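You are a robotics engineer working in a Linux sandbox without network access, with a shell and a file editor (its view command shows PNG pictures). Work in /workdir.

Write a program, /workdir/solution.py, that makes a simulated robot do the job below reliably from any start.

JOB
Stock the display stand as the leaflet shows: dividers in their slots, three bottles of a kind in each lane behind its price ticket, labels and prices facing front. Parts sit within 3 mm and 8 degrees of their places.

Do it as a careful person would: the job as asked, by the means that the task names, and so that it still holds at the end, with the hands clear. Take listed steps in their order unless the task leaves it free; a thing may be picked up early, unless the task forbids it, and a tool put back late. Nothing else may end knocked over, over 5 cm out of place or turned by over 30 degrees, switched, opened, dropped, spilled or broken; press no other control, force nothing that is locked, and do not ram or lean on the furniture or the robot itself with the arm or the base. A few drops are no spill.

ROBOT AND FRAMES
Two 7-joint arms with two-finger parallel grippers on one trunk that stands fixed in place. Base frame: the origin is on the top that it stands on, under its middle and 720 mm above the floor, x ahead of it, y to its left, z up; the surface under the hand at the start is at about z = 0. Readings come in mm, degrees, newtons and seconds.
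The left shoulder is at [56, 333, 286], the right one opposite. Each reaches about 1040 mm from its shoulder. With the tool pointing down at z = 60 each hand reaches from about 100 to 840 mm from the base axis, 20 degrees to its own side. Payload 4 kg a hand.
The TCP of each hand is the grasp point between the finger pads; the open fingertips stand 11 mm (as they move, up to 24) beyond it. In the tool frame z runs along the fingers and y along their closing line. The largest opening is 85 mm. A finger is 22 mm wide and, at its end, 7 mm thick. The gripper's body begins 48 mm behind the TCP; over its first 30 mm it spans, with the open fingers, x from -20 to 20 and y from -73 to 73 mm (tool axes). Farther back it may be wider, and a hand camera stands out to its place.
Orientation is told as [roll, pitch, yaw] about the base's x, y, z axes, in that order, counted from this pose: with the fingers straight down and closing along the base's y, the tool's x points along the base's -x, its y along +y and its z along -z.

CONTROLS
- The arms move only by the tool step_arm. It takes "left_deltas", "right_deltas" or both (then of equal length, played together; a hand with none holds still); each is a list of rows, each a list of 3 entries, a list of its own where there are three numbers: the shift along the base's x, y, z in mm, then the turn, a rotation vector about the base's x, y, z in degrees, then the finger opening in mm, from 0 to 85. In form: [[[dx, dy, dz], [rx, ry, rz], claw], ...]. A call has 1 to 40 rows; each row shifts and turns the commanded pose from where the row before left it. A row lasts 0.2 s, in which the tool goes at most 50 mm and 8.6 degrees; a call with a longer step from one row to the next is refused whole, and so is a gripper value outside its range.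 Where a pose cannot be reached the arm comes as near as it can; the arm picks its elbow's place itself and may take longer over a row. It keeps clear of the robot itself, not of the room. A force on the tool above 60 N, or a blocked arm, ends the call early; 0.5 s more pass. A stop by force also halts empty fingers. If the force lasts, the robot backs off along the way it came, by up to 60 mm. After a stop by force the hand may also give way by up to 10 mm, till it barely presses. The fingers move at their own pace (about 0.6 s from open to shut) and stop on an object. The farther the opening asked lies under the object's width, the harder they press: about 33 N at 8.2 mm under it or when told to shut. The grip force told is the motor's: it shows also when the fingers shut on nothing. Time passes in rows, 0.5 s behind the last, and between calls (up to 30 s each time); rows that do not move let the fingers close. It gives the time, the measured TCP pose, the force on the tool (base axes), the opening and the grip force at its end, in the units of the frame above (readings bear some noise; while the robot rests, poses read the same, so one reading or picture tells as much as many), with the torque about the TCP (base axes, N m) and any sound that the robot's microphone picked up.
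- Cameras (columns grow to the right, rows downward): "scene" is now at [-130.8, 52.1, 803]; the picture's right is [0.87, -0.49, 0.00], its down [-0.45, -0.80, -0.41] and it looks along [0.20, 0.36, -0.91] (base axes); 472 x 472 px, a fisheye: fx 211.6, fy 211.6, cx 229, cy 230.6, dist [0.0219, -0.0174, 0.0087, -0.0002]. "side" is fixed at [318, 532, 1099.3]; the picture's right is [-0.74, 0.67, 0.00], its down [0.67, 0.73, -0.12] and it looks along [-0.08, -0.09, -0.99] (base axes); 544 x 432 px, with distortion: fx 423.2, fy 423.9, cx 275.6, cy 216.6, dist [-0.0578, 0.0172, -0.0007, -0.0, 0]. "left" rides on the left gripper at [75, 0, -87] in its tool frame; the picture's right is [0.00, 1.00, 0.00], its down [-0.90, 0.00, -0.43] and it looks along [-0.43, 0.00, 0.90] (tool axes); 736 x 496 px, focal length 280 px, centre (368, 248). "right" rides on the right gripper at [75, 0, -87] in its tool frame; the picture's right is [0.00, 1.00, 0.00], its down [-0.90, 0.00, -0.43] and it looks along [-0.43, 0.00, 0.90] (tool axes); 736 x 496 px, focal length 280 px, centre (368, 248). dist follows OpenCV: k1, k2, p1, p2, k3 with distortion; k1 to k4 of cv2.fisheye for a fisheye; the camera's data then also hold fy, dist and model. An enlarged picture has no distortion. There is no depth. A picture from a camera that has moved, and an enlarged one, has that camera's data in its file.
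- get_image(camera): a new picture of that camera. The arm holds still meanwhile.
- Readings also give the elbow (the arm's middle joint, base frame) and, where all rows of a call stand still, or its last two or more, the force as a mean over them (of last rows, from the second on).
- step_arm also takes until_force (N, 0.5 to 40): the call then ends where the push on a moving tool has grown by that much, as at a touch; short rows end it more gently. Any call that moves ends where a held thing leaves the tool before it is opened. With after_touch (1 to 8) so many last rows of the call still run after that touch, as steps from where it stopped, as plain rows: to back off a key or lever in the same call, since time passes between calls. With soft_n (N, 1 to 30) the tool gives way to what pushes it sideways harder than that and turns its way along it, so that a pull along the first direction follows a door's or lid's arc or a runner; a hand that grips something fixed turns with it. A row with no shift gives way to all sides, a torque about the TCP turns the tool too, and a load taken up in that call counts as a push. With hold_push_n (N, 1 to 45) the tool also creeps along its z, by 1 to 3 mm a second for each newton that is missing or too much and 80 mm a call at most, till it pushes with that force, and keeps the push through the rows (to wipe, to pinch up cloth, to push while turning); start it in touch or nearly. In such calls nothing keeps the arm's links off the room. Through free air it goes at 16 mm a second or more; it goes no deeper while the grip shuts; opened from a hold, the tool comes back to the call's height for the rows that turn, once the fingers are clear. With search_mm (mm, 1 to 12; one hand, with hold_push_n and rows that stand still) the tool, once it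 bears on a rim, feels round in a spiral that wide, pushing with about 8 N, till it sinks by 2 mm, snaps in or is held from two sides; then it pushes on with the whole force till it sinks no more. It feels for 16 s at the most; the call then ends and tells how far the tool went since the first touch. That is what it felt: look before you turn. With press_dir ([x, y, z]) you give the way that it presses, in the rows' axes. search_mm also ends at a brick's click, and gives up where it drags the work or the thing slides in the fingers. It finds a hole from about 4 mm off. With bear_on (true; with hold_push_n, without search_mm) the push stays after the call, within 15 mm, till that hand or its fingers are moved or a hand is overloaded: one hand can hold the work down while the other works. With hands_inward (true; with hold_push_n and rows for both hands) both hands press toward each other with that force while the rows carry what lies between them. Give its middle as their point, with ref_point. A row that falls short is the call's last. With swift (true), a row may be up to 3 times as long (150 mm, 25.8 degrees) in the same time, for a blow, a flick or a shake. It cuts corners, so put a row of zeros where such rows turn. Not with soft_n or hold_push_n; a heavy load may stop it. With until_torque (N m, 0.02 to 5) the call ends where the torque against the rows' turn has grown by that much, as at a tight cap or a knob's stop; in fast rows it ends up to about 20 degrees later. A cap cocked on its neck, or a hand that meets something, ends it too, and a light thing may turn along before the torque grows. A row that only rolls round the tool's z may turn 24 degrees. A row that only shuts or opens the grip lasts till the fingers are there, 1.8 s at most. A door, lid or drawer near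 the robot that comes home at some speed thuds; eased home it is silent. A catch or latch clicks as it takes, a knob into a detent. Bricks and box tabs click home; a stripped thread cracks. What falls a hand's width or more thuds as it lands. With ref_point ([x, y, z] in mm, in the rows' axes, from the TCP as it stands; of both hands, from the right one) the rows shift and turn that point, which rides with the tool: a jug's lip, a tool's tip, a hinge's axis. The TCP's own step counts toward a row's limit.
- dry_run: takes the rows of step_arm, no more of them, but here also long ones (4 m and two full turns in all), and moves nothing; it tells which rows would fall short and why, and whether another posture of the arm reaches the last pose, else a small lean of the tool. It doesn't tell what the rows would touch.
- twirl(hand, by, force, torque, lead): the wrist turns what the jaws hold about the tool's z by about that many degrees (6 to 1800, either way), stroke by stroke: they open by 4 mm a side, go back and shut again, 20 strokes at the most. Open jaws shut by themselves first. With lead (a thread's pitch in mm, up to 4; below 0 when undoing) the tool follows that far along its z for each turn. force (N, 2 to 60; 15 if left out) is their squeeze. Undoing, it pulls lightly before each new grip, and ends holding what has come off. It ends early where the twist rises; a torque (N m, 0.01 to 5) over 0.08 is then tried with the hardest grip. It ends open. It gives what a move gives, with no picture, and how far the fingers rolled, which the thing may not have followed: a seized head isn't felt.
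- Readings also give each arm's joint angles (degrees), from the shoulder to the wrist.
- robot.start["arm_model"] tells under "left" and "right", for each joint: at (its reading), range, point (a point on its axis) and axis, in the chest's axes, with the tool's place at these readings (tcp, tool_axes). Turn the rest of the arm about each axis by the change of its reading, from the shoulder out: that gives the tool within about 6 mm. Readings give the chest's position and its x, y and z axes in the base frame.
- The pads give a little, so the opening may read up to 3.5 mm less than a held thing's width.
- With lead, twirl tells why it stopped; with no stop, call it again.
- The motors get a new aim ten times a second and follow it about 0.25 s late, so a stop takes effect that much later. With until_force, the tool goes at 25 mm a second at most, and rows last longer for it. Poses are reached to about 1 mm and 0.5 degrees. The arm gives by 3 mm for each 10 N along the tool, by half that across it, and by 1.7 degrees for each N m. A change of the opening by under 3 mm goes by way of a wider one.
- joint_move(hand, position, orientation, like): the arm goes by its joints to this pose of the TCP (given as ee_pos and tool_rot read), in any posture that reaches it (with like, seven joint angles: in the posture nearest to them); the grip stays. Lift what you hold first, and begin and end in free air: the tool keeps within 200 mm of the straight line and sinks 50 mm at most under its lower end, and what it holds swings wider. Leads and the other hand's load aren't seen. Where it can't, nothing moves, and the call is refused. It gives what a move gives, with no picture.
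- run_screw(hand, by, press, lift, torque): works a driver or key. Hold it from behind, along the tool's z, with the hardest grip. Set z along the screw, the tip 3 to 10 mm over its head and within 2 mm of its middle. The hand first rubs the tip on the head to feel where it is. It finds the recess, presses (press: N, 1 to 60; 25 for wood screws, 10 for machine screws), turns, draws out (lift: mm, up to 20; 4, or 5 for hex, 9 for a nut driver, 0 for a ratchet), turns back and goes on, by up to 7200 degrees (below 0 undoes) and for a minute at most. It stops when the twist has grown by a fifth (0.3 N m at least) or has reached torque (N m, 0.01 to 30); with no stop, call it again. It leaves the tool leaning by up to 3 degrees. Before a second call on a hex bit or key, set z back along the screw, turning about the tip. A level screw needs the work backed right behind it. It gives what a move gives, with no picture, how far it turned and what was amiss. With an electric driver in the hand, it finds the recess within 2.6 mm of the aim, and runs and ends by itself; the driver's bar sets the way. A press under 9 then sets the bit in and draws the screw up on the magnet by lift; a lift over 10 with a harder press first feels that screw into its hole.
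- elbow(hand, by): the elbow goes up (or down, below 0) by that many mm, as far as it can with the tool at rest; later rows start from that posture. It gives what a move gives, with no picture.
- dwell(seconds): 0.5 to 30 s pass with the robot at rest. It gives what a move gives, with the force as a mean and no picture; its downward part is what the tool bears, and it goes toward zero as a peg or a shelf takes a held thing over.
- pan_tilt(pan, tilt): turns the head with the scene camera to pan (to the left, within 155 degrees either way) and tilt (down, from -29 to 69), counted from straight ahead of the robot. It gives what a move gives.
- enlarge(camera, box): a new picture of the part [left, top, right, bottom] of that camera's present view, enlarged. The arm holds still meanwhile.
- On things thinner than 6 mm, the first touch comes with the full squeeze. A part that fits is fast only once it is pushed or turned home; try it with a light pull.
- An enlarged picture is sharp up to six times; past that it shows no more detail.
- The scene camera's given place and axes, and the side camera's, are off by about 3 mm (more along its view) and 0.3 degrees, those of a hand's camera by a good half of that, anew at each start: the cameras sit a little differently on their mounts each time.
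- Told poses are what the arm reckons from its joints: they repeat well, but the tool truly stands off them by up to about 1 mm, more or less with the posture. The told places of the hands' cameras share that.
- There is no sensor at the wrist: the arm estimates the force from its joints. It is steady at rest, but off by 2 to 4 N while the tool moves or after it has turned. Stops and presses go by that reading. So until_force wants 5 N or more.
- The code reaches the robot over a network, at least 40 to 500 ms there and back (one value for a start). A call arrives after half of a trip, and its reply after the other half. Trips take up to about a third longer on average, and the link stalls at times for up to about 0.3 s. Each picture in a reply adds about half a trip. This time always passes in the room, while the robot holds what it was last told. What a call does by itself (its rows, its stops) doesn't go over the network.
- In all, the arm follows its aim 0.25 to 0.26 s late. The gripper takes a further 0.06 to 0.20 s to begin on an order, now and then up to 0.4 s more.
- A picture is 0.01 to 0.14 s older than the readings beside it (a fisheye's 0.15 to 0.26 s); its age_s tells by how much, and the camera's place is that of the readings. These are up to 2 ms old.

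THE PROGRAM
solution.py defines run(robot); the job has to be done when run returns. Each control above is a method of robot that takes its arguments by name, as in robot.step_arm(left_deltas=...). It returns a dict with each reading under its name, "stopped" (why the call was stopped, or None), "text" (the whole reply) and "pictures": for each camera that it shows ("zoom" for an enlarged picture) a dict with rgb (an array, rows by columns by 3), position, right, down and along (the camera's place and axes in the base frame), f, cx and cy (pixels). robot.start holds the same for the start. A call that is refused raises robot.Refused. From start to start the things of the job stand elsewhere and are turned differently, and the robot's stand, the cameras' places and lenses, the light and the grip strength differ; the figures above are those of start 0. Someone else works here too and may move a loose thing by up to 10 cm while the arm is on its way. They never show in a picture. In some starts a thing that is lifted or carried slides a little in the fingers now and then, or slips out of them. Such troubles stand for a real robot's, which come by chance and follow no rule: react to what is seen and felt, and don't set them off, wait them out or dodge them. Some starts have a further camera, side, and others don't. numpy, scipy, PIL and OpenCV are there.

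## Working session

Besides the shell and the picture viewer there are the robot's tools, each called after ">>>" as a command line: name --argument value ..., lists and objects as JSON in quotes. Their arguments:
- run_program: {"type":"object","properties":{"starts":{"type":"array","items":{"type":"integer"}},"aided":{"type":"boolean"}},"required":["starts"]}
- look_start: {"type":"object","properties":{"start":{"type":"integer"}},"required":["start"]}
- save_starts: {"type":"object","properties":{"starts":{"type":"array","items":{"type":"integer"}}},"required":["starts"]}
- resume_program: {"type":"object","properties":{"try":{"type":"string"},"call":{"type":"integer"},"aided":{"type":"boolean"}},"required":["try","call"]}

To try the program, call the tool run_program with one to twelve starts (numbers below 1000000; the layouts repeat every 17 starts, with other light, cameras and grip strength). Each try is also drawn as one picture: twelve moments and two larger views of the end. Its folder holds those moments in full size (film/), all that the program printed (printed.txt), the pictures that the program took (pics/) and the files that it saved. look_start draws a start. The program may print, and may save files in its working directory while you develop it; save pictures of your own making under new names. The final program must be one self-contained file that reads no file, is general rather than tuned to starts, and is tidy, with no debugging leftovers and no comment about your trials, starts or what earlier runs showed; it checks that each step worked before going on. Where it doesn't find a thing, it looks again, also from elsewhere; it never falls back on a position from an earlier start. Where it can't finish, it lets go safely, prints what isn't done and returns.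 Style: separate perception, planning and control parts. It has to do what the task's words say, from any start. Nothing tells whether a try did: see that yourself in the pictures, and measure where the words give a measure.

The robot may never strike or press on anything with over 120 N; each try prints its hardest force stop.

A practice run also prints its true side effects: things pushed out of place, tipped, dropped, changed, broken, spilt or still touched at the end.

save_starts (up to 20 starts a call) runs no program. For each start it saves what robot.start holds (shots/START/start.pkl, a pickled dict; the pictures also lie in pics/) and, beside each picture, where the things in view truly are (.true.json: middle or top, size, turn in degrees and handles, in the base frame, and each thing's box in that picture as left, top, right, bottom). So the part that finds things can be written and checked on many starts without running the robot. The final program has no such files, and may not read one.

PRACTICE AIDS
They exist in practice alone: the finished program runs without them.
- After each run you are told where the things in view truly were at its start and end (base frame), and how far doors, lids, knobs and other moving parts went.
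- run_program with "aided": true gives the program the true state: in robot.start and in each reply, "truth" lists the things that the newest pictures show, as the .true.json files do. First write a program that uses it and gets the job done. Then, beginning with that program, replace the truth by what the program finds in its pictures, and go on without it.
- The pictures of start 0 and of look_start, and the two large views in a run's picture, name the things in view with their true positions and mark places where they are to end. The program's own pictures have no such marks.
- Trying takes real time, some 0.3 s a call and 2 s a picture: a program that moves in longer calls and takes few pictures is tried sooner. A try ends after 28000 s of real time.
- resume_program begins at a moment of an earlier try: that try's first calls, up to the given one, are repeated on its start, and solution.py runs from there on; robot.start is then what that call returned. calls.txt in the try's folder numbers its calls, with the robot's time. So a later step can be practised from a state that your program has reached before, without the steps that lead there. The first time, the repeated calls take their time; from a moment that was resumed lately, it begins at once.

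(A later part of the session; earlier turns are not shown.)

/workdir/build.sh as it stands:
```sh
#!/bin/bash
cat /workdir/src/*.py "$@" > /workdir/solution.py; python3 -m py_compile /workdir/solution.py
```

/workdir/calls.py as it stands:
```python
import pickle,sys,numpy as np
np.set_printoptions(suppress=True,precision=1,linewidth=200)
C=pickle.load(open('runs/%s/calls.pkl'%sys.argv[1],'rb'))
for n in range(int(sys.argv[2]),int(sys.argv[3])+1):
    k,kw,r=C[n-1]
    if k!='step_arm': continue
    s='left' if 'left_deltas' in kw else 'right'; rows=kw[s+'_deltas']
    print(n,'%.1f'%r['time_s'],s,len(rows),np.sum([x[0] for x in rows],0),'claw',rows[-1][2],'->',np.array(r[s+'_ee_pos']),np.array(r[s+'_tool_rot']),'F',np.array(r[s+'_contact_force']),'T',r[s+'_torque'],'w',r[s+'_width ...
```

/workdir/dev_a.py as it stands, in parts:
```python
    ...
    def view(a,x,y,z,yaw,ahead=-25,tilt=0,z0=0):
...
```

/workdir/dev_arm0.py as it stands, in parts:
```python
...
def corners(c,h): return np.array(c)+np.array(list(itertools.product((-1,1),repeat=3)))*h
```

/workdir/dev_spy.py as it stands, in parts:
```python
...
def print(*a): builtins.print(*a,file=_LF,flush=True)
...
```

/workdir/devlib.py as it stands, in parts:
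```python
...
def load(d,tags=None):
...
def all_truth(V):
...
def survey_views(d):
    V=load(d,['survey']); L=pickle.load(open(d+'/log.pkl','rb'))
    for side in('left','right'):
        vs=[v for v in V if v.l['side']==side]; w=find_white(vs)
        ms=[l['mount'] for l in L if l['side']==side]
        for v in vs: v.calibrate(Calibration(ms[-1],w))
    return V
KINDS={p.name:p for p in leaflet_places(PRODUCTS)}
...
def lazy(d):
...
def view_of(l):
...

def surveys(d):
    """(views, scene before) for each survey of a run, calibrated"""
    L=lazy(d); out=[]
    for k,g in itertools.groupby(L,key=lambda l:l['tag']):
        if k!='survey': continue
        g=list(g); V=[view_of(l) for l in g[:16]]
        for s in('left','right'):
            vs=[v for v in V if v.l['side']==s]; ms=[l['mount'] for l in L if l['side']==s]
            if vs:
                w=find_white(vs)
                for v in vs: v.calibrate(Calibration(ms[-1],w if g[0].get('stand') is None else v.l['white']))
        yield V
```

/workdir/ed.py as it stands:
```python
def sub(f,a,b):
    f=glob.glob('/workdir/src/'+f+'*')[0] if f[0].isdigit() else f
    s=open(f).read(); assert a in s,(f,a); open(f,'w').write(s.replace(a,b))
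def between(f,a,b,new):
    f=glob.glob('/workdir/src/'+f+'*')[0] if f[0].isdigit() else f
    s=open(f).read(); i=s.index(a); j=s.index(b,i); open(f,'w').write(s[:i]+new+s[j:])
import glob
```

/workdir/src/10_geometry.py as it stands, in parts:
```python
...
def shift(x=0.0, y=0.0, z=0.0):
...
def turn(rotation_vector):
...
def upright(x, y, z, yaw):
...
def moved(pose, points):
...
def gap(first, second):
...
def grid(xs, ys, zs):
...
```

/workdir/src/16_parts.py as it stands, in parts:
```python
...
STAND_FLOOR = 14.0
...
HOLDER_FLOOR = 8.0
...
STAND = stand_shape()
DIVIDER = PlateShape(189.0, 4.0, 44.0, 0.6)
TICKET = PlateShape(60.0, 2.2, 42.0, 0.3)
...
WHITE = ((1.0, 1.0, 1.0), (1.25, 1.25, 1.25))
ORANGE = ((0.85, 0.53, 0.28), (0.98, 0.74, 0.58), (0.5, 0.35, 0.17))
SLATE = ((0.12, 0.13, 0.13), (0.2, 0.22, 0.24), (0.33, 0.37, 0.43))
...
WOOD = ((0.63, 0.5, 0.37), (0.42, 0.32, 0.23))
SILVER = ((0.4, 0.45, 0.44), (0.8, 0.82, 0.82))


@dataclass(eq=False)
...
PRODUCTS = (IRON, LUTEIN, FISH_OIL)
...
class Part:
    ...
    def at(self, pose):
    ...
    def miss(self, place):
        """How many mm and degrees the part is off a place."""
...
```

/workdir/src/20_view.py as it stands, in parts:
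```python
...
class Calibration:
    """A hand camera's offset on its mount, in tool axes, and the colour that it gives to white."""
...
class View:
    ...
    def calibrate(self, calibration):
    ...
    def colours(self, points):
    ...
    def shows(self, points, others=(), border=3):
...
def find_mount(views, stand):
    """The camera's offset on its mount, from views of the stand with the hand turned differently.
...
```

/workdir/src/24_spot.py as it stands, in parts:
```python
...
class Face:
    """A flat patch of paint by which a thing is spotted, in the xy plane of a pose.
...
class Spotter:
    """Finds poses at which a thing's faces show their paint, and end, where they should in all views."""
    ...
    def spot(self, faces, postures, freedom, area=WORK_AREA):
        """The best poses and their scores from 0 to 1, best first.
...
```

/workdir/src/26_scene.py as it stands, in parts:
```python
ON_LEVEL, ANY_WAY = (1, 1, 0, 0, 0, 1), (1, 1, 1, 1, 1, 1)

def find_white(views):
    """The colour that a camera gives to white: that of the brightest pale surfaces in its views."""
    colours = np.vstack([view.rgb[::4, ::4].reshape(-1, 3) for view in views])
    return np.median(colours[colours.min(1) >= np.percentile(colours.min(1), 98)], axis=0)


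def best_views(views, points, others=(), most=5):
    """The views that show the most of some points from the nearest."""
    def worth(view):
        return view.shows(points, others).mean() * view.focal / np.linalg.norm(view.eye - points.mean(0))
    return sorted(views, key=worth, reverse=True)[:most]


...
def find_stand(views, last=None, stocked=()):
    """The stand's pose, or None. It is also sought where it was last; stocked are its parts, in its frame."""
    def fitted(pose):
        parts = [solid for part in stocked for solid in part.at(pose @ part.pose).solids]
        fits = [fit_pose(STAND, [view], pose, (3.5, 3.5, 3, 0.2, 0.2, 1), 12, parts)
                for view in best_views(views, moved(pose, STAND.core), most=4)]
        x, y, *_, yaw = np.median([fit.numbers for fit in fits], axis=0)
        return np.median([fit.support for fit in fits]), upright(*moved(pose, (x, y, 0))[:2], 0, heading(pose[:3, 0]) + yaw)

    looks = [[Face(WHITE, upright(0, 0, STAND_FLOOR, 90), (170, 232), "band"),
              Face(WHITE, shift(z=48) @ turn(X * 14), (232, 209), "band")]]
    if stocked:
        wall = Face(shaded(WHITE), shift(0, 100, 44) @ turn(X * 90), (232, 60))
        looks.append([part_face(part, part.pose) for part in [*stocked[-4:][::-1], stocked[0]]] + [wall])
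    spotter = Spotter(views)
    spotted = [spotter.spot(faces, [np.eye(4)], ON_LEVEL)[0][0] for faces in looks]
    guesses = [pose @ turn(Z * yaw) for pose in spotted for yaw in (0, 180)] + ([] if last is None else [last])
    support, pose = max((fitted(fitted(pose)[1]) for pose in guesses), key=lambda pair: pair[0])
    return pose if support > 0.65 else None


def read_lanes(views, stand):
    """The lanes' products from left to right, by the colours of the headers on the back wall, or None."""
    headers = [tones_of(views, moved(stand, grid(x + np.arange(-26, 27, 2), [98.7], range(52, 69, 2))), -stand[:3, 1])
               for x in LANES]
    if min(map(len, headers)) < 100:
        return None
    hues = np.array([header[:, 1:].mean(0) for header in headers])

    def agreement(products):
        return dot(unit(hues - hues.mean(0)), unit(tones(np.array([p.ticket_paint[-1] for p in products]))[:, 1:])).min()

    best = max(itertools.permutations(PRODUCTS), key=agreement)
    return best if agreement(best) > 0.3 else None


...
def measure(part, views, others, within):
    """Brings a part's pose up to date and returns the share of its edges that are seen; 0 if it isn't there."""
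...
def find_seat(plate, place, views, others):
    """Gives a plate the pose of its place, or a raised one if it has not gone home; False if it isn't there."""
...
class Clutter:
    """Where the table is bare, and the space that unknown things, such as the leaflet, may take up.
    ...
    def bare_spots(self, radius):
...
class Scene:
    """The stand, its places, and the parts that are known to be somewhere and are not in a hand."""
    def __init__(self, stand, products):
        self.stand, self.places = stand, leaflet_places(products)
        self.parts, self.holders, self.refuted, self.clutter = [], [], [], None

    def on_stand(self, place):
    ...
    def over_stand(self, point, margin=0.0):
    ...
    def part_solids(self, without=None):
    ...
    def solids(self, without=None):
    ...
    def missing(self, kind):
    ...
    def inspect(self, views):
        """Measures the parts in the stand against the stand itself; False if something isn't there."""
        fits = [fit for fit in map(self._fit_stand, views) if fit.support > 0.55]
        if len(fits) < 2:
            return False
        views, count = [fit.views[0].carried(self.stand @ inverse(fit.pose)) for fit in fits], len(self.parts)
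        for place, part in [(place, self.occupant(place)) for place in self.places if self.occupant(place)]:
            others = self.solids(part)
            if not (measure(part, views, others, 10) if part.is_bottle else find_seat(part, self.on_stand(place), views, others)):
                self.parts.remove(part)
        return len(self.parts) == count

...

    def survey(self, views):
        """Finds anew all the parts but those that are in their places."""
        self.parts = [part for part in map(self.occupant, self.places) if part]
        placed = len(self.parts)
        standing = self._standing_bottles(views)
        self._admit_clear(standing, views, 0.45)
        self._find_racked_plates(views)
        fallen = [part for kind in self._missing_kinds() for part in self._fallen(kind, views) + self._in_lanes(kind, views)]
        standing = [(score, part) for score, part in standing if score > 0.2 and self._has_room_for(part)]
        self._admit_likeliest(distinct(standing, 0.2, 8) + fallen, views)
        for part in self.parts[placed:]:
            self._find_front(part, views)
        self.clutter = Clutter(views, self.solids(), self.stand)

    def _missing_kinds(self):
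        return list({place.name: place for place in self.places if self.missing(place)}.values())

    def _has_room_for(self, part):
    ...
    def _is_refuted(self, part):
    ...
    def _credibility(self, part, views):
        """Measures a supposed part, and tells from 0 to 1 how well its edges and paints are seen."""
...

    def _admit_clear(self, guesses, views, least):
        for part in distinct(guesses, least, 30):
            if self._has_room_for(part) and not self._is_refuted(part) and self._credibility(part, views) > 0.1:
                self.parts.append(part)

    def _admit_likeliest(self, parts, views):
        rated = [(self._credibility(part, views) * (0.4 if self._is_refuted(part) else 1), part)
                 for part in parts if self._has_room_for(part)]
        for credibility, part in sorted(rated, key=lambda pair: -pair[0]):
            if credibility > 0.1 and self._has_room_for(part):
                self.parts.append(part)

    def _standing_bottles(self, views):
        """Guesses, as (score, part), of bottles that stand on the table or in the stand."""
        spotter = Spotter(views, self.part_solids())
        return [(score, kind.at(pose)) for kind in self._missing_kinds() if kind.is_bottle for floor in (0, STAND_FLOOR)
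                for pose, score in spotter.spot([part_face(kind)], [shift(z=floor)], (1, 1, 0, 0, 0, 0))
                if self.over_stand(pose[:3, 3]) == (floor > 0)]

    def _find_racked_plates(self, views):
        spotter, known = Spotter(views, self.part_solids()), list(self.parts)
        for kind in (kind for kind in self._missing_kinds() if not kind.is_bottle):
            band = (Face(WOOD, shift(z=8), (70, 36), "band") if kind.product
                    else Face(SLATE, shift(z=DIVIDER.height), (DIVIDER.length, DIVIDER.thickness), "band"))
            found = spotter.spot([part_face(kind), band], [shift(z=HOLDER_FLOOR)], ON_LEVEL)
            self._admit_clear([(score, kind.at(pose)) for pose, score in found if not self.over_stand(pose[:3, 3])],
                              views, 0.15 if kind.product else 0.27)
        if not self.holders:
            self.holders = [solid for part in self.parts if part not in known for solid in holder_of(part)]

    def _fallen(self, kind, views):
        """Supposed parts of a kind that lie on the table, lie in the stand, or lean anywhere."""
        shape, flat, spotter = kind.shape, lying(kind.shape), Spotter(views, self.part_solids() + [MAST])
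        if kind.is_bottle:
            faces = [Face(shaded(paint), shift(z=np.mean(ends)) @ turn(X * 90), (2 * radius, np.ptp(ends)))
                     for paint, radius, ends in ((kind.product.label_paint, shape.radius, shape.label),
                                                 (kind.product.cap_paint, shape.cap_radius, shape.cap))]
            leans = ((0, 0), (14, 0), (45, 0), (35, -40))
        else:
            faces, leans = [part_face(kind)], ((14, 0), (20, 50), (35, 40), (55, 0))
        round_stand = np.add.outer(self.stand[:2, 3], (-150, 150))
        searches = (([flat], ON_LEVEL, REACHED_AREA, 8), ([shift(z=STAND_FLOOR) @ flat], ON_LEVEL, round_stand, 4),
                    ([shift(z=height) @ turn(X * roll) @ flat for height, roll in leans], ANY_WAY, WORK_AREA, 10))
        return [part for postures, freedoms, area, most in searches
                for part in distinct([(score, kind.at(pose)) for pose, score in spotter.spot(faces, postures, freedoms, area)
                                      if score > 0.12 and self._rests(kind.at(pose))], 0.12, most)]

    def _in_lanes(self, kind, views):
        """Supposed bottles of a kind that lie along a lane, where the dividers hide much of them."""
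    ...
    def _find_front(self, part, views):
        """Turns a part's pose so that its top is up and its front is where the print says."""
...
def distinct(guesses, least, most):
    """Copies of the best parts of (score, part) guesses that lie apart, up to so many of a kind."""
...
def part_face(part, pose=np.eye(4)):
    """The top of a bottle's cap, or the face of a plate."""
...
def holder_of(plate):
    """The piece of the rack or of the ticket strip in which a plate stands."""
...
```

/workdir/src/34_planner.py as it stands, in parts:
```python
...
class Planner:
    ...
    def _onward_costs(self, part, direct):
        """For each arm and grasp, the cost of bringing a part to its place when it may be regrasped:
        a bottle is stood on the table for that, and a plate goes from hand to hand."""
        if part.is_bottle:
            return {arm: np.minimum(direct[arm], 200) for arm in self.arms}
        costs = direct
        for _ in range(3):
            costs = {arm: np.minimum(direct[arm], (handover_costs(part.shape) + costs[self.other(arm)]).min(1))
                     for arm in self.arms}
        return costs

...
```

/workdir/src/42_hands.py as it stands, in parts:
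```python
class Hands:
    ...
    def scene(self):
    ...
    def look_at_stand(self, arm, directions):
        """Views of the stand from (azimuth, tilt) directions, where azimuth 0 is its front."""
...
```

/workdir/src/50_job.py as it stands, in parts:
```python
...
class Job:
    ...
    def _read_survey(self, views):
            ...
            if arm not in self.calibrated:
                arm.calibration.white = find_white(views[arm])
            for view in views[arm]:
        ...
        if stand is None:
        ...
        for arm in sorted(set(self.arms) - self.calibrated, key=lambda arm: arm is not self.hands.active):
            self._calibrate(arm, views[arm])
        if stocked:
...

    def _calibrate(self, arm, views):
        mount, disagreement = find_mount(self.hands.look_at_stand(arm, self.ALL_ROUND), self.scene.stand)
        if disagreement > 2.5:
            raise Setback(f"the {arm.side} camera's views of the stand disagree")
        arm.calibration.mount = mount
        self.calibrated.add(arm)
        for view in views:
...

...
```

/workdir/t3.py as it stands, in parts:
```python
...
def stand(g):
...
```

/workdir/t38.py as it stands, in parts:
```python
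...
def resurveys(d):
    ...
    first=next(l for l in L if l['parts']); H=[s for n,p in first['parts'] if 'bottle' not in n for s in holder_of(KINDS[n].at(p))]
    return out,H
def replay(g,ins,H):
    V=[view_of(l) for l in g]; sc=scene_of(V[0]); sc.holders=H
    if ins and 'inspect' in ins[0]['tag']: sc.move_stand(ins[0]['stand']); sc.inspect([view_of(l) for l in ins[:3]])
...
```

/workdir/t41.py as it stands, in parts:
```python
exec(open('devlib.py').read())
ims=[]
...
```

View /workdir/v/a.png

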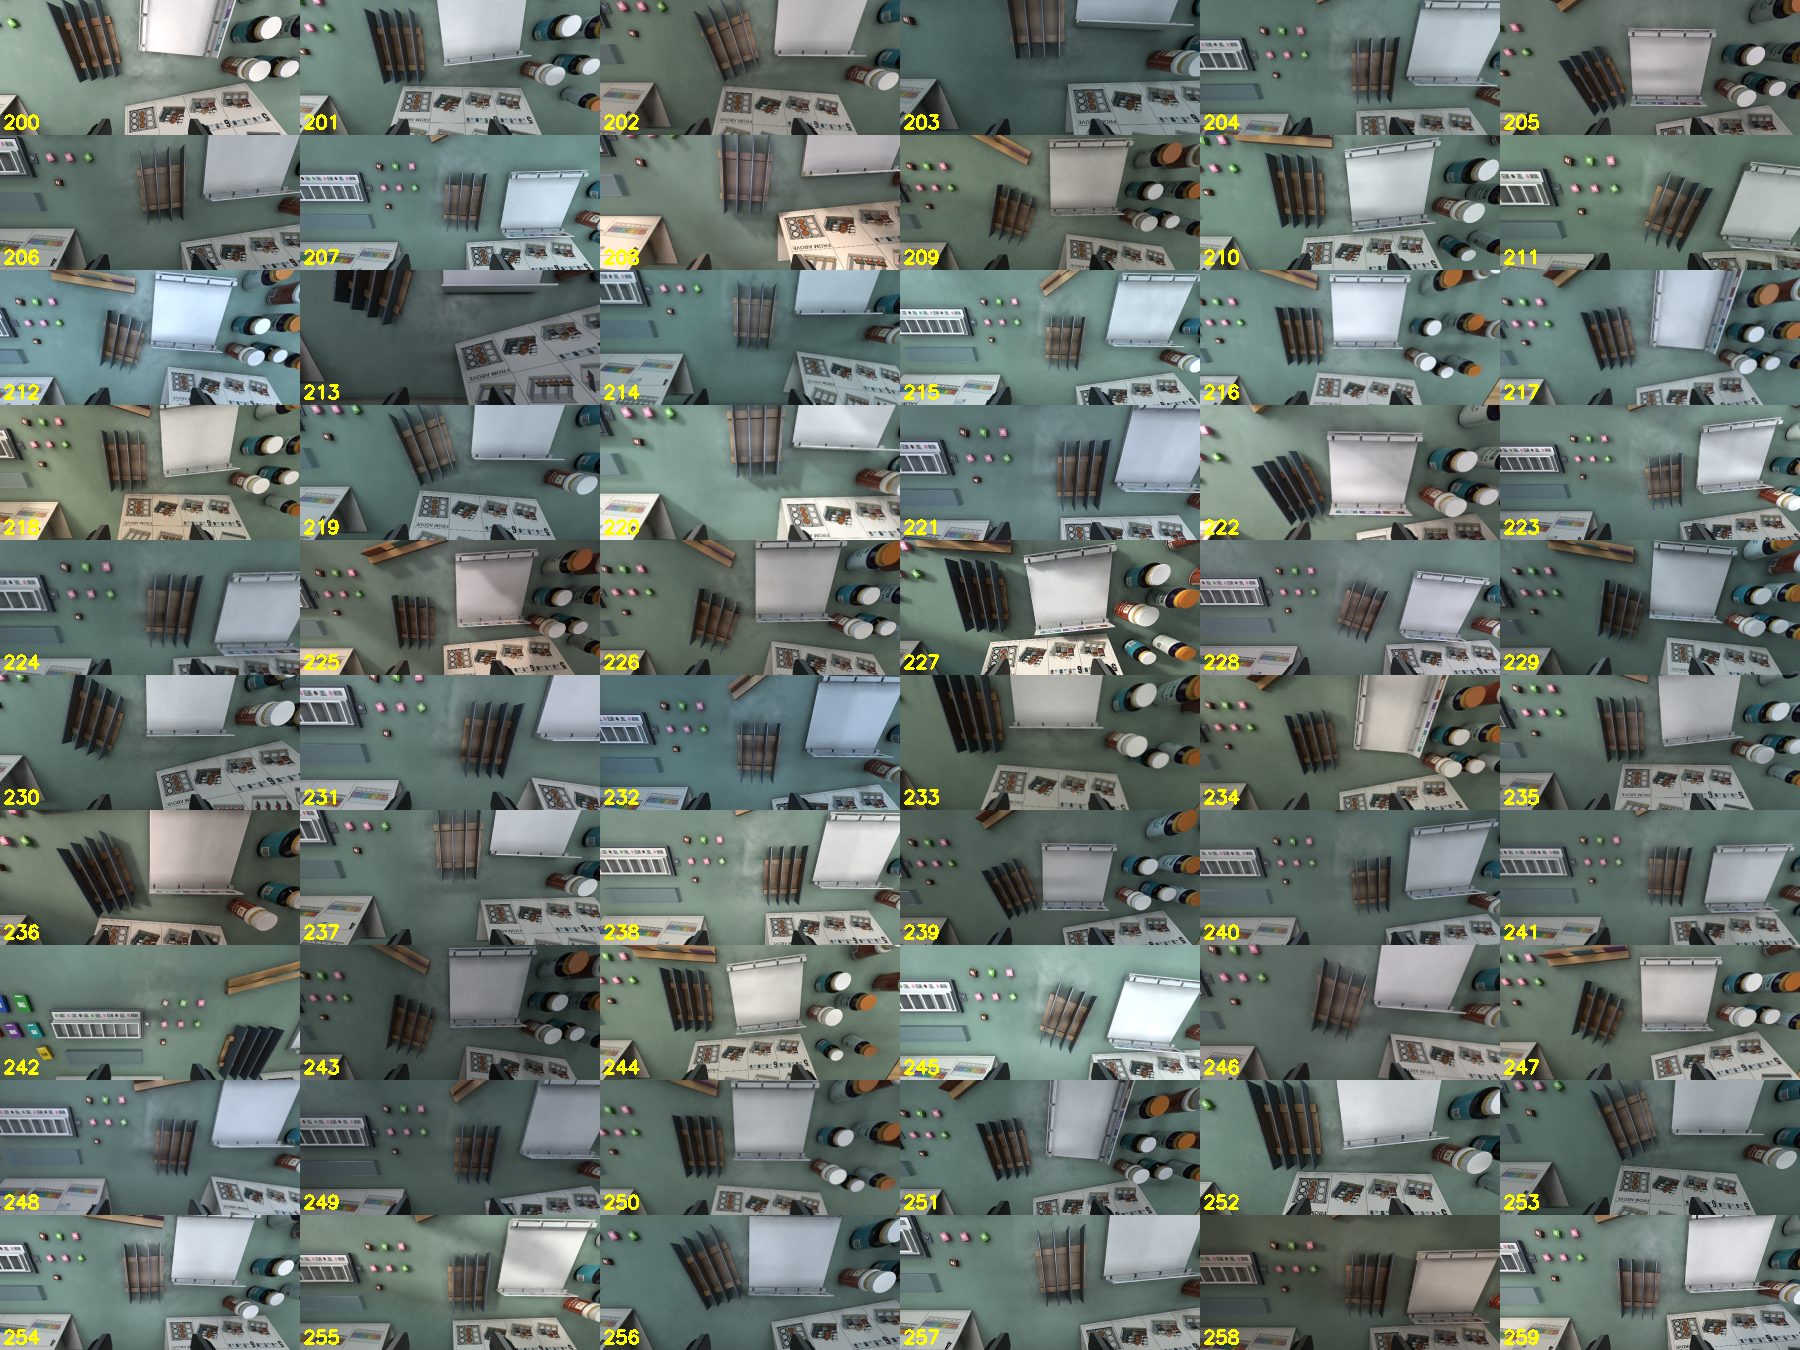

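```bash
cd /workdir && cat > t42.py <<'E'
exec(open('devlib.py').read())
for d in sys.argv[1:]:
    V=next(surveys(d)); S,P=all_truth(V); L=lazy(d); C=[view_of(l) for l in L if '_calibrate' in l['tag']][:6]
    out=d[5:].replace('start','')
    for side in ('left','right'):
        def floor(vs):
            pts=moved(S,grid(range(-100,101,10),range(-70,71,10),[14])); c=[v.colours(pts[v.shows(pts)]) for v in vs if v.l['side']==side and v.shows(pts).any()]
            return np.median(np.vstack(c),axis=0) if c else np.ones(3)
        vs=[v for v in V if v.l['side']==side]; w=vs[0].white
        out+=' | %s %s'%(floor(V)/w,floor(C)/w)
    print(out)
E
python3 t42.py runs/013_* runs/014_* runs/019_*
```

```text
013_2 | [0.87 0.87 0.88] [0.86 0.86 0.86] | [1.   1.01 1.01] [0.95 0.95 0.95]
013_3 | [0.89 0.89 0.9 ] [0.86 0.86 0.86] | [0.9  0.91 0.93] [0.87 0.87 0.89]
013_5 | [0.86 0.88 0.91] [0.91 0.94 0.97] | [0.89 0.94 0.97] [0.91 0.97 1.01]
013_6 | [0.93 0.93 0.94] [0.9 0.9 0.9] | [0.98 0.98 0.98] [0.97 0.96 0.96]
013_8 | [0.93 0.94 0.95] [0.94 0.94 0.95] | [0.91 0.92 0.93] [0.89 0.9  0.91]
013_9 | [0.95 0.94 0.94] [0.89 0.88 0.87] | [0.96 0.96 0.96] [0.85 0.85 0.85]
014_10 | [0.94 0.94 0.94] [0.92 0.92 0.92] | [0.93 0.93 0.94] [0.84 0.84 0.85]
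014_11 | [0.86 0.87 0.88] [0.88 0.88 0.89] | [1.03 1.05 1.09] [0.98 1.   1.04]
014_12 | [0.9  0.91 0.93] [0.87 0.88 0.9 ] | [0.88 0.88 0.9 ] [0.89 0.89 0.92]
014_14 | [0.86 0.88 0.9 ] [0.86 0.88 0.89] | [0.96 0.96 0.96] [0.92 0.92 0.92]
019_102 | [0.91 0.92 0.92] [0.89 0.89 0.9 ] | [0.95 0.96 0.97] [0.96 0.96 0.96]
019_106 | [0.91 0.91 0.92] [0.93 0.93 0.93] | [0.88 0.89 0.91] [0.84 0.85 0.86]
019_109 | [0.9  0.9  0.92] [0.88 0.89 0.9 ] | [0.94 0.95 0.98] [0.96 0.97 1.  ]
019_113 | [0.9  0.9  0.91] [0.89 0.89 0.89] | [1.01 1.02 1.03] [1.03 1.04 1.04]
019_115 | [0.76 0.79 0.85] [0. 0. 0.] | [0.73 0.77 0.82] [0. 0. 0.]
019_116 | [0.91 0.92 0.92] [0.94 0.94 0.94] | [0.91 0.92 0.93] [0.9 0.9 0.9]
019_15 | [0.76 0.79 0.84] [0.   0.   0.01] | [0.7  0.74 0.8 ] [0. 0. 0.]
019_16 | [0.94 0.94 0.94] [0.93 0.93 0.93] | [0.91 0.91 0.92] [0.86 0.86 0.87]
```

```bash
cd /workdir && python3 - <<'E'
exec(open('ed.py').read())
between('26','def find_white(views):','def best_views','''def guess_white(views):
    """Roughly the colour that a camera gives to white: that of the brightest pale surfaces in its views."""
    colours = np.vstack([view.rgb[::4, ::4].reshape(-1, 3) for view in views])
    return np.median(colours[colours.min(1) >= np.percentile(colours.min(1), 98)], axis=0)


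def find_white(views, stand):
    """The colour that a camera gives to white, from the floor of the empty stand."""
    floor = moved(stand, grid(range(-100, 101, 10), range(-70, 71, 10), [STAND_FLOOR]))
    return np.median(np.vstack([view.colours(floor)[view.shows(floor)] for view in views]), axis=0) / FLOOR_LIGHTNESS


''')
between('26','''    looks = [[Face(WHITE, upright(0, 0, STAND_FLOOR, 90)''','''def read_lanes''','''    looks = [[Face(PALE, upright(0, 0, STAND_FLOOR, 90), (170, 232), "band"),
              Face(PALE, shift(z=48) @ turn(X * 14), (232, 209), "band")]]
    if stocked:
        wall = Face(PALE, shift(0, 100, 44) @ turn(X * 90), (232, 60))
        looks.append([part_face(part, part.pose) for part in [*stocked[-4:][::-1], stocked[0]]] + [wall])

    def guesses():
        yield from [] if last is None else [[last]]
        spotter = Spotter(views)
        for faces in looks:
            spotted = [pose for pose, _ in spotter.spot(faces, [np.eye(4)], ON_LEVEL)]
            for _ in range(4):
                yield from ([pose, pose @ turn(Z * 180)] for pose in spotted[:1])
                spotted = [pose for pose in spotted if gap(pose, spotted[0]) > 60]

    best = 0.65, None
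    for poses in guesses():
        best = max(best, *(fitted(fitted(pose)[1]) for pose in poses), key=lambda pair: pair[0])
        if best[0] > 0.8:
            break
    return best[1]


''')
sub('16','''ORANGE = (''','''PALE = tuple((light * (1 - cool), light, light * (1 + cool)) for light in (0.6, 0.8, 1.1) for cool in (0, 0.06))
ORANGE = (''')
sub('16','''SILVER = ((0.4, 0.45, 0.44), (0.8, 0.82, 0.82))
''','''SILVER = ((0.4, 0.45, 0.44), (0.8, 0.82, 0.82))
FLOOR_LIGHTNESS = 0.9
''')
sub('50','arm.calibration.white = find_white(views[arm])','arm.calibration.white = guess_white(views[arm])')
sub('50','''        mount, disagreement = find_mount(self.hands.look_at_stand(arm, self.ALL_ROUND), self.scene.stand)
''','''        close_views = self.hands.look_at_stand(arm, self.ALL_ROUND)
        mount, disagreement = find_mount(close_views, self.scene.stand)
''')
sub('50','''        arm.calibration.mount = mount
''','''        arm.calibration.mount, arm.calibration.white = mount, find_white(close_views, self.scene.stand)
''')
s=open('devlib.py').read()
i=s.index('def surveys(d):')
open('devlib.py','w').write(s[:i].replace('find_white','guess_white')+'''def first_survey(d):
    """views of the first survey, uncalibrated, and a function that calibrates them"""
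    L=lazy(d); V=[view_of(l) for l in L if l['tag']=='survey' and l['n']<45][:16]
    for s in('left','right'):
        vs=[v for v in V if v.l['side']==s]; w=guess_white(vs)
        for v in vs: v.calibrate(Calibration(np.eye(4),w))
    def cal(S):
        for s in('left','right'):
            vs=[v for v in V if v.l['side']==s]; C=[view_of(l) for l in L if '_calibrate' in l['tag'] and l['side']==s][:3]
            c=Calibration([l['mount'] for l in L if l['side']==s][-1],find_white(C or vs,S))
            for v in vs: v.calibrate(c)
    return V,cal
''')
E
cat > t16.py <<'E'
exec(open('devlib.py').read())
_c=Scene._credibility; R={}
def c(s,p,v): R[id(p)]=r=_c(s,p,v); KEEP.append(p); return r
KEEP=[];Scene._credibility=c
_f=fit_pose; N=[]
def fit_pose(*a): r=_f(*a); N.append(r.support); return r
_fa=Scene._fallen
def fa(s,k,v): print('  fallen search',k.name); return _fa(s,k,v)
Scene._fallen=fa
for d in sys.argv[1:]:
    t0=time.time(); N.clear()
    V,cal=first_survey(d); S,P=all_truth(V) if V[0].l['truth'] else (None,[])
    st=find_stand(V)
    if st is None: print(d,'NO STAND'); continue
    sup=[round(np.median(N[i+4:i+8]),2) for i in range(0,len(N),8)]
    pr=read_lanes(V,st); cal(st)
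    sc=Scene(st,pr); sc.survey(V)
    E=sorted(round(min([p.miss(q)[0] for q in P if q.shape is p.shape],default=0),1) for p in sc.parts)
    print(d[5:].replace('start',''),*sup,pr==PRODUCTS,sorted({p.name for p in sc.places if sc.missing(p)}),'%.0fs'%(time.time()-t0),'worst',*E[-3:],'cred',*['%.2f %s'%x for x in sorted((R[id(p)],p.name) for p in sc.parts)[:2]],[p.name for p in sc.parts if p.tilt>1],'wall %.0f'%sc.clutter.wall.corners[:,0].min(),'spots',len(sc.clutter.bare_spots(50)),flush=True)
E
(python3 t16.py runs/019_* > o1.txt 2>&1 &  python3 t16.py runs/013_* runs/014_* > o2.txt 2>&1; wait); cat o1.txt o2.txt
```

```text
Still running in the background as job /tmp/bash_jobs.1000/9f6e64abf505 (pid 7354).
```

```bash
cd /workdir && cat o1.txt o2.txt; nproc; top -bn1 | head -12
```

```text
019_102 0.87 0.73 True [] 74s worst 1.5 2.1 165.7 cred 0.40 lutein ticket 0.43 fish oil bottle [] wall 710 spots 1685
019_106 0.91 0.73 True [] 65s worst 1.7 1.9 190.4 cred 0.42 lutein ticket 0.45 iron ticket [] wall 710 spots 1152
019_109 0.92 0.76 True [] 61s worst 2.2 2.3 160.7 cred 0.31 iron ticket 0.42 lutein ticket [] wall 710 spots 1491
019_113 0.93 0.82 True [] 64s worst 1.6 2.2 157.0 cred 0.44 divider 0.44 divider [] wall 710 spots 1713
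019_115 0.9 0.74 True [] 68s worst 3.2 3.2 136.4 cred 0.31 divider 0.32 divider [] wall 710 spots 1531
019_116 0.91 0.74 True [] 61s worst 1.9 2.0 213.0 cred 0.39 lutein ticket 0.47 divider [] wall 710 spots 1561
  fallen search divider
019_15 0.9 0.73 True [] 76s worst 3.7 240.7 410.8 cred 0.29 divider 0.32 divider ['divider'] wall 710 spots 1600
019_16 0.9 0.78 True [] 65s worst 2.4 2.4 108.0 cred 0.42 fish oil ticket 0.42 fish oil bottle [] wall 665 spots 1442
013_2 0.93 0.79 True [] 75s worst 2.4 2.9 183.7 cred 0.40 divider 0.45 fish oil ticket [] wall 710 spots 1802
013_3 0.93 0.81 True [] 63s worst 1.6 2.5 84.8 cred 0.41 divider 0.42 divider [] wall 710 spots 1467
013_5 0.9 0.71 True [] 60s worst 2.4 2.6 149.9 cred 0.31 fish oil ticket 0.32 lutein ticket [] wall 710 spots 1383
  fallen search fish oil bottle
013_6 0.9 0.71 True [] 102s worst 1.9 2.1 168.3 cred 0.32 fish oil ticket 0.36 divider [] wall 665 spots 1270
013_8 0.93 0.76 True [] 59s worst 1.5 1.6 2.2 cred 0.34 iron bottle 0.42 iron bottle [] wall 710 spots 1362
013_9 0.91 0.82 True [] 66s worst 1.8 1.9 147.8 cred 0.29 fish oil ticket 0.43 lutein ticket [] wall 665 spots 1370
014_10 0.9 0.73 True [] 57s worst 1.6 1.7 1.7 cred 0.40 lutein ticket 0.42 iron ticket [] wall 710 spots 1450
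014_11 0.92 0.82 True [] 58s worst 2.3 2.5 154.3 cred 0.42 divider 0.43 divider [] wall 710 spots 1573
014_12 0.92 0.81 True [] 32s worst 2.6 2.6 160.6 cred 0.36 divider 0.39 iron ticket [] wall 710 spots 1568
014_14 0.88 0.74 True [] 31s worst 1.4 1.5 212.5 cred 0.36 lutein ticket 0.45 iron ticket [] wall 710 spots 1415
2
top - 07:18:35 up  7:04,  0 users,  load average: 1.88, 2.48, 1.57
Tasks: 80 total, 1 running, 79 sleep, 0 d-sleep, 0 stopped, 0 zombie
%Cpu(s):  0.0 us,  0.0 sy,  0.0 ni, 97.6 id,  2.4 wa,  0.0 hi,  0.0 si,  0.0 st 
MiB Mem :   3984.7 total,   3328.5 free,    347.2 used,    546.7 buff/cache     
MiB Swap:      0.0 total,      0.0 free,      0.0 used.   3637.6 avail Mem 

  PID USER      PR  NI    VIRT    RES    SHR S  %CPU  %MEM     TIME+ COMMAND
    1 root      10 -10   66672  14336   9988 S   0.0   0.4   1:51.45 process_a+
    2 root      20   0       0      0      0 S   0.0   0.0   0:00.01 kthreadd
    3 root      20   0       0      0      0 S   0.0   0.0   0:00.00 pool_work+
    4 root       0 -20       0      0      0 I   0.0   0.0   0:00.00 kworker/R+
    5 root       0 -20       0      0      0 I   0.0   0.0   0:00.00 kworker/R+
```

```bash
cd /workdir && cat > t43.py <<'E'
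# spot scores of true and false guesses in first surveys
exec(open('devlib.py').read())
for d in sys.argv[1:]:
    V,cal=first_survey(d); S,P=all_truth(V); cal(S); sc=Scene(S,PRODUCTS); out=[]
    def ac(s,guesses,views,least,_a=Scene._admit_clear):
        for name in dict.fromkeys(p.name for _,p in guesses):
            G=[(x,p) for x,p in guesses if p.name==name]; T=[q for q in P if q.shape is G[0][1].shape]
            tr=sorted(max([x for x,p in G if p.miss(q)[0]<8],default=0) for q in T if q.name==name)
            fa=max([x for x,p in G if all(p.miss(q)[0]>25 for q in T)],default=0)
            out.append('%s %s/%d'%(name[:2]+name.split()[-1][0],' '.join('%d'%(100*x) for x in tr),100*fa))
        _a(s,guesses,views,least)
    sc._admit_clear=functools.partial(ac,sc)
    sc._admit_clear(sc._standing_bottles(V),V,0.45); sc._find_racked_plates(V)
    print(d[5:].replace('start',''),' | '.join(out),[n for n,p in KINDS.items() if sc.missing(p)],flush=True)
E
python3 t43.py runs/019_start15 runs/019_start115 runs/013_start6 runs/013_start5
```

```text
019_15 irb 60 60 67/23 | lub 69 70/67 | fib 65 67 70/27 | did 25 30 30 30/21 | irt 41/26 | lut 36/15 | fit 38/24 ['divider']
019_115 irb 55 66 72/23 | lub 50 52/52 | fib 60 71 73/29 | did 33 33 37 38/26 | irt 44/33 | lut 38/24 | fit 39/21 []
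013_6 irb 63 70 71/20 | lub 69 78/75 | fib 35 66 75/28 | did 37 41 41 41/23 | irt 44/32 | lut 35/11 | fit 35/19 ['fish oil bottle']
013_5 irb 63 64 67/21 | lub 69 71/65 | fib 65 67 72/25 | did 36 38 39 41/25 | irt 45/29 | lut 32/24 | fit 37/25 []
```

```bash
cd /workdir && python3 - <<'E'
exec(open('ed.py').read())
between('26','''    def survey(self, views):''','''    def _missing_kinds''','''    def survey(self, views):
        """Finds anew all the parts but those that are in their places."""
        self.parts = [part for part in map(self.occupant, self.places) if part]
        self.first_views, placed = self.first_views or views, len(self.parts)
        doubtful = self._admit_clear(self._standing_bottles(views), views, 0.45)
        doubtful += self._admit_clear(self._racked_plates(views), views, 0.28)
        for kind in self._missing_kinds():
            doubtful += self._fallen(kind, views) + self._in_lanes(kind, views)
        self._admit_likeliest(doubtful, views)
        for part in self.parts[placed:]:
            self.holders += holder_of(part) if part.stands and not part.is_bottle else []
            self._find_front(part, views)
        self.clutter = Clutter(views, self.solids(), self.stand)

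''')
between('26','''    def _admit_clear(self''','''    def _standing_bottles''','''    def _admit_clear(self, guesses, views, least):
        """Takes up the (score, part) guesses that score well and bear measuring; returns the next best parts."""
        for part in distinct(guesses, least, 30):
            if self._has_room_for(part) and not self._is_refuted(part) and self._credibility(part, views) > 0.2:
                self.parts.append(part)
        return distinct([(score, part) for score, part in guesses if score > 0.15 and self._has_room_for(part)], 0.15, 8)

    def _admit_likeliest(self, parts, views):
        """Takes up the most credible parts. What seemed to lie there from the outset is hardly a fallen part."""
        def rating(part):
            credibility = self._credibility(part, views)
            if credibility and not part.stands and self._credibility(part.at(part.pose), self.first_views) > 0.6 * credibility:
                credibility *= 0.25
            return credibility * (0.4 if self._is_refuted(part) else 1)

        rated = [(rating(part), part) for part in parts if self._has_room_for(part)]
        for credibility, part in sorted(rated, key=lambda pair: -pair[0]):
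            if credibility > 0.1 and self._has_room_for(part):
                self.parts.append(part)

''')
between('26','''    def _find_racked_plates''','''    def _fallen(self''','''    def _racked_plates(self, views):
        """Guesses, as (score, part), of dividers in their rack and tickets in their strip."""
        spotter = Spotter(views, self.part_solids())
        bands = {TICKET: Face(WOOD, shift(z=8), (70, 36), "band"),
                 DIVIDER: Face(SLATE, shift(z=DIVIDER.height), (DIVIDER.length, DIVIDER.thickness), "band")}
        return [(score, kind.at(pose)) for kind in self._missing_kinds() if not kind.is_bottle
                for pose, score in spotter.spot([part_face(kind), bands[kind.shape]], [shift(z=HOLDER_FLOOR)], ON_LEVEL)
                if not self.over_stand(pose[:3, 3])]

''')
sub('26','''        self.parts, self.holders, self.refuted, self.clutter = [], [], [], None
''','''        self.parts, self.holders, self.refuted = [], [], []
        self.clutter = self.first_views = None
''')
sub('t43.py','''        _a(s,guesses,views,least)''','''        return _a(s,guesses,views,least)''')
sub('t43.py','sc._find_racked_plates(V)','sc._admit_clear(sc._racked_plates(V),V,0.28)')
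sub('t38.py','''    return out,H''','''    global FV; FV,cal=first_survey(d); cal(first['stand'])
    return out,H''')
sub('t38.py','sc.holders=H','sc.holders=list(H); sc.first_views=FV')
E
python3 t16.py runs/019_start15 runs/013_start6; python3 t38.py 014_10 014_12 019_113 | cut -c1-200; grep -B12 -A3 "^Setback" runs/019_start16/log.txt | cut -c1-200
```

```text
  fallen search divider
019_15 0.9 0.73 True [] 44s worst 3.7 5.2 240.7 cred 0.32 divider 0.34 lutein bottle [] wall 710 spots 1600
  fallen search fish oil bottle
013_6 0.9 0.71 True [] 49s worst 1.9 2.1 168.3 cred 0.32 fish oil ticket 0.36 divider [] wall 665 spots 1270
014_10 0 n 377 32s missing [] TRUE [('sealed iron ', [114.0, 45.0, 26.0], 90)]
     iron bottle [114.  45.  26.] [ 0.1  0.  -0. ] 90/90
014_10 1 n 438 34s missing [] TRUE [('sealed iron ', [114.0, 45.0, 26.0], 90), ('sealed iron ', [439.0, -99.0, 26.0], 90)]
     iron bottle [114.  45.  26.] [ 0.  -0.1 -0. ] 90/90
     iron bottle [439. -99.  26.] [0.1 0.5 0. ] 90/90
014_10 2 n 497 59s missing [] TRUE [('sealed iron ', [114.0, 45.0, 26.0], 90), ('sealed iron ', [395.0, 158.0, 26.0], 90), ('sealed iron ', [439.0, -99.0, 26.0], 90)]
     lutein bottle [502. 259.  26.] [107.3 100.7  -0.5] 90/90
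     iron bottle [114.  45.  26.] [ 0.  -0.1  0. ] 90/90
     iron bottle [396. 158.  26.] [ 1.1  0.2 -0. ] 90/90
     iron bottle [439. -98.  26.] [-0.1  0.6  0. ] 90/90
014_10 3 n 716 54s missing [] TRUE [('sealed lutei', [260.0, -172.0, 76.0], 49), ('sealed iron ', [384.0, 171.0, 26.0], 90)]
     lutein bottle [502. 259.  25.] [118.4  87.7  -0.5] 90/90
     lutein bottle [ 259. -171.   77.] [-0.9  0.8  0.7] 51/49
     iron bottle [385. 171.  26.] [ 0.9 -0.   0. ] 90/90
014_10 4 n 915 34s missing [] TRUE []
     lutein bottle [502. 259.  25.] [212.3 311.7 -10.5] 90/0
014_10 5 n 999 8s missing [] TRUE []
014_12 0 n 396 33s missing [] TRUE [('sealed iron ', [344.0, 512.0, 26.0], 90)]
     iron bottle [344. 510.  26.] [-0.1 -2.3  0. ] 90/90
014_12 1 n 494 34s missing [] TRUE [('sealed iron ', [344.0, 512.0, 26.0], 90)]
     iron bottle [344. 510.  26.] [ 0.1 -2.4 -0. ] 90/90
019_113 0 n 532 25s missing [] TRUE [('sealed fish ', [387.0, 611.0, 28.0], 90)]
     fish oil bottle [388. 613.  27.] [ 0.8  1.7 -0.7] 90/90
   label 1.2 9
   in hand [ 1.  -0.2 -0.7] sup 0.76 w 40.0 terr [ 0.3  0.2 -0.2] yaw -0 tilt 0/0
   stand [ 0.3 -0.4  0.3 -0.   0.   0. ] sup 0.91 n338
   label 0.1 15
   in hand [ 0.  -0.1  0.1] sup 0.73 w 40.0 terr [ 0.2  0.4 -0.2] yaw 0 tilt 0/0
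   stand [ 0.5  0.9  0.2 -0.   0.  -0.2] sup 0.99 n78
   release [475 1008s cpu58] [-0.22  0.83  0.19] [1.0, 1.1, 1.3]
   measure False fish oil bottle 3 [0. 0. 0.] sup 0.42 terr [11.5  1.7  0.2] yaw -2 tilt 0/0
INSPECT [487 1031s cpu60] False 0.0/0 0.0/0 0.0/0 0.0/0 0.0/0 0.0/0 0.0/0 0.6/0 0.8/0 - - - - - - - 
   true 0.8/0 1.3/0 0.3/0 1.4/0 0.9/0 0.4/0 0.8/0 0.5/1 - 11.9/2 - - - - - -
   label -0.6 18
   label -0.2 24
Setback: the stand does not look as it should
   jm 491 left [-38.1, 14.7, 2.9, 76.0, -0.7, 89.6, -119.1]
   jm 508 left [-87.8, 14.6, 3.6, 76.0, -1.2, 89.6, -88.5]
survey [524 1120s cpu61]
```

```bash
cd /workdir && python3 calls.py 019_start16 473 480 2>&1 | cut -c1-220; python3 - <<'E'
import pickle
C=pickle.load(open('/workdir/runs/019_start16/calls.pkl','rb'))
for i in range(470,482):
    t=C[i][2].get('truth')
    print(i+1,C[i][0],t and [(x['centre'],x['tilt']) for x in t if 'fish' in x['name'] and x['centre'][1]<-100])
E
M=2 python3 t22.py runs/019_start{16,102,106,109,113,116}
```

```text
474 1004.9 left 2 [ 0.2 -0.8 -8.6] claw 0.0 -> [ 303.  -171.5  135.1] [  0.5  -0.1 -16.8] F [ 0.9 -0.6 -1.1] T [-0.02, 0.3, 0.09] w 40.0 
475 1008.3 left 13 [  1.    0.  -24.9] claw 0.0 -> [ 304.9 -171.2  111.1] [ -0.1   0.2 -17.3] F [1.  1.1 1.3] T [-0.08, -0.02, 0.13] w 40.0 
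476 1009.8 left 1 [0. 0. 0.] claw 42.3 -> [ 304.9 -171.2  110.9] [ -0.1   0.2 -17.3] F [1.  0.9 0.3] T [-0.08, 0.08, 0.03] w 42.9 
477 1011.2 left 1 [0. 0. 0.] claw 47.0 -> [ 304.8 -171.2  110.7] [ -0.1   0.2 -17.3] F [0.7 0.5 0.5] T [-0.1, 0.04, 0.03] w 46.7 
478 1013.0 left 4 [ 0.2  0.  45. ] claw 47.0 -> [ 304.8 -171.6  156.3] [ -0.1   0.2 -17.3] F [0.5 0.8 0.9] T [-0.09, -0.08, -0.04] w 46.7 
480 1019.4 left 25 [-63.1 208.4  74.2] claw 85.0 -> [242.3  36.6 230.9] [ -0.1   0.  172.8] F [-0.1 -0.3 -2.7] T [-0.47, -0.24, 0.06] w 85.1 
471 step_arm [([302.0, -171.0, 193.0], 1)]
472 step_arm [([302.0, -171.0, 95.0], 0)]
473 get_image [([302.0, -171.0, 95.0], 0)]
474 step_arm [([302.0, -172.0, 85.0], 0)]
475 step_arm [([303.0, -172.0, 61.0], 0)]
476 step_arm [([302.0, -173.0, 61.0], 1)]
477 step_arm [([301.0, -175.0, 62.0], 1)]
478 step_arm [([291.0, -173.0, 61.0], 0)]
479 dry_run [([291.0, -173.0, 61.0], 0)]
480 step_arm [([291.0, -173.0, 61.0], 0)]
481 enlarge [([291.0, -173.0, 61.0], 0)]
482 dry_run [([291.0, -173.0, 61.0], 0)]
16 9 l 561 off [ 0.4 -0.3  2.2] seen [1.3 1.7] diff(tool) [-2.2 -0.3] F 0.8, 0.4, 3.3 w 40.0 42.9 
102 8 l 341 off [ 0.3 -0.1 -0.6] seen [ 0.3 -2.1] diff(tool) [-0.1 -2. ] F 0.5, -0.3, 0.8 w 40.8 43.6 
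102 9 l 364 off [-0.1 -0.6  0.5] seen [ 0.2 -3.6] diff(tool) [-0.3 -3. ] F -1.7, 1.5, 4.3 w 40.0 42.8 
109 11 l 398 off [-0.3 -1.1 -0.2] seen [-5.5 -0.8] diff(tool) [ 0.3 -5.2] F -1.9, -0.9, -0.5 w 40.8 43.6 
113 9 l 332 off [-0.3  0.4  0.2] seen [-2.5  0.6] diff(tool) [2.1 0.8] F -1.5, 0.5, 3.2 w 40.0 42.8 
57 [-0.05 -0.12  0.32 -0.16 -0.04 -0.04 -0.01 -0.29 -0.04] [0.51 0.6  0.56 1.12 0.99 0.19 0.64 0.95 0.12]
```

```bash
cd /workdir && python3 - <<'E'
exec(open('ed.py').read())
sub('26','''            if not (measure(part, views, others, 10) if part.is_bottle else find_seat(part, self.on_stand(place), views, others)):
                self.parts.remove(part)
''','''            if part.is_bottle:
                there = any(measure(part, views, others, within) for within in (10, 20))
            else:
                there = find_seat(part, self.on_stand(place), views, others)
            if not there:
                self.parts.remove(part)
''')
E
./build.sh dev_spy.py
```

```text
(no output)
```

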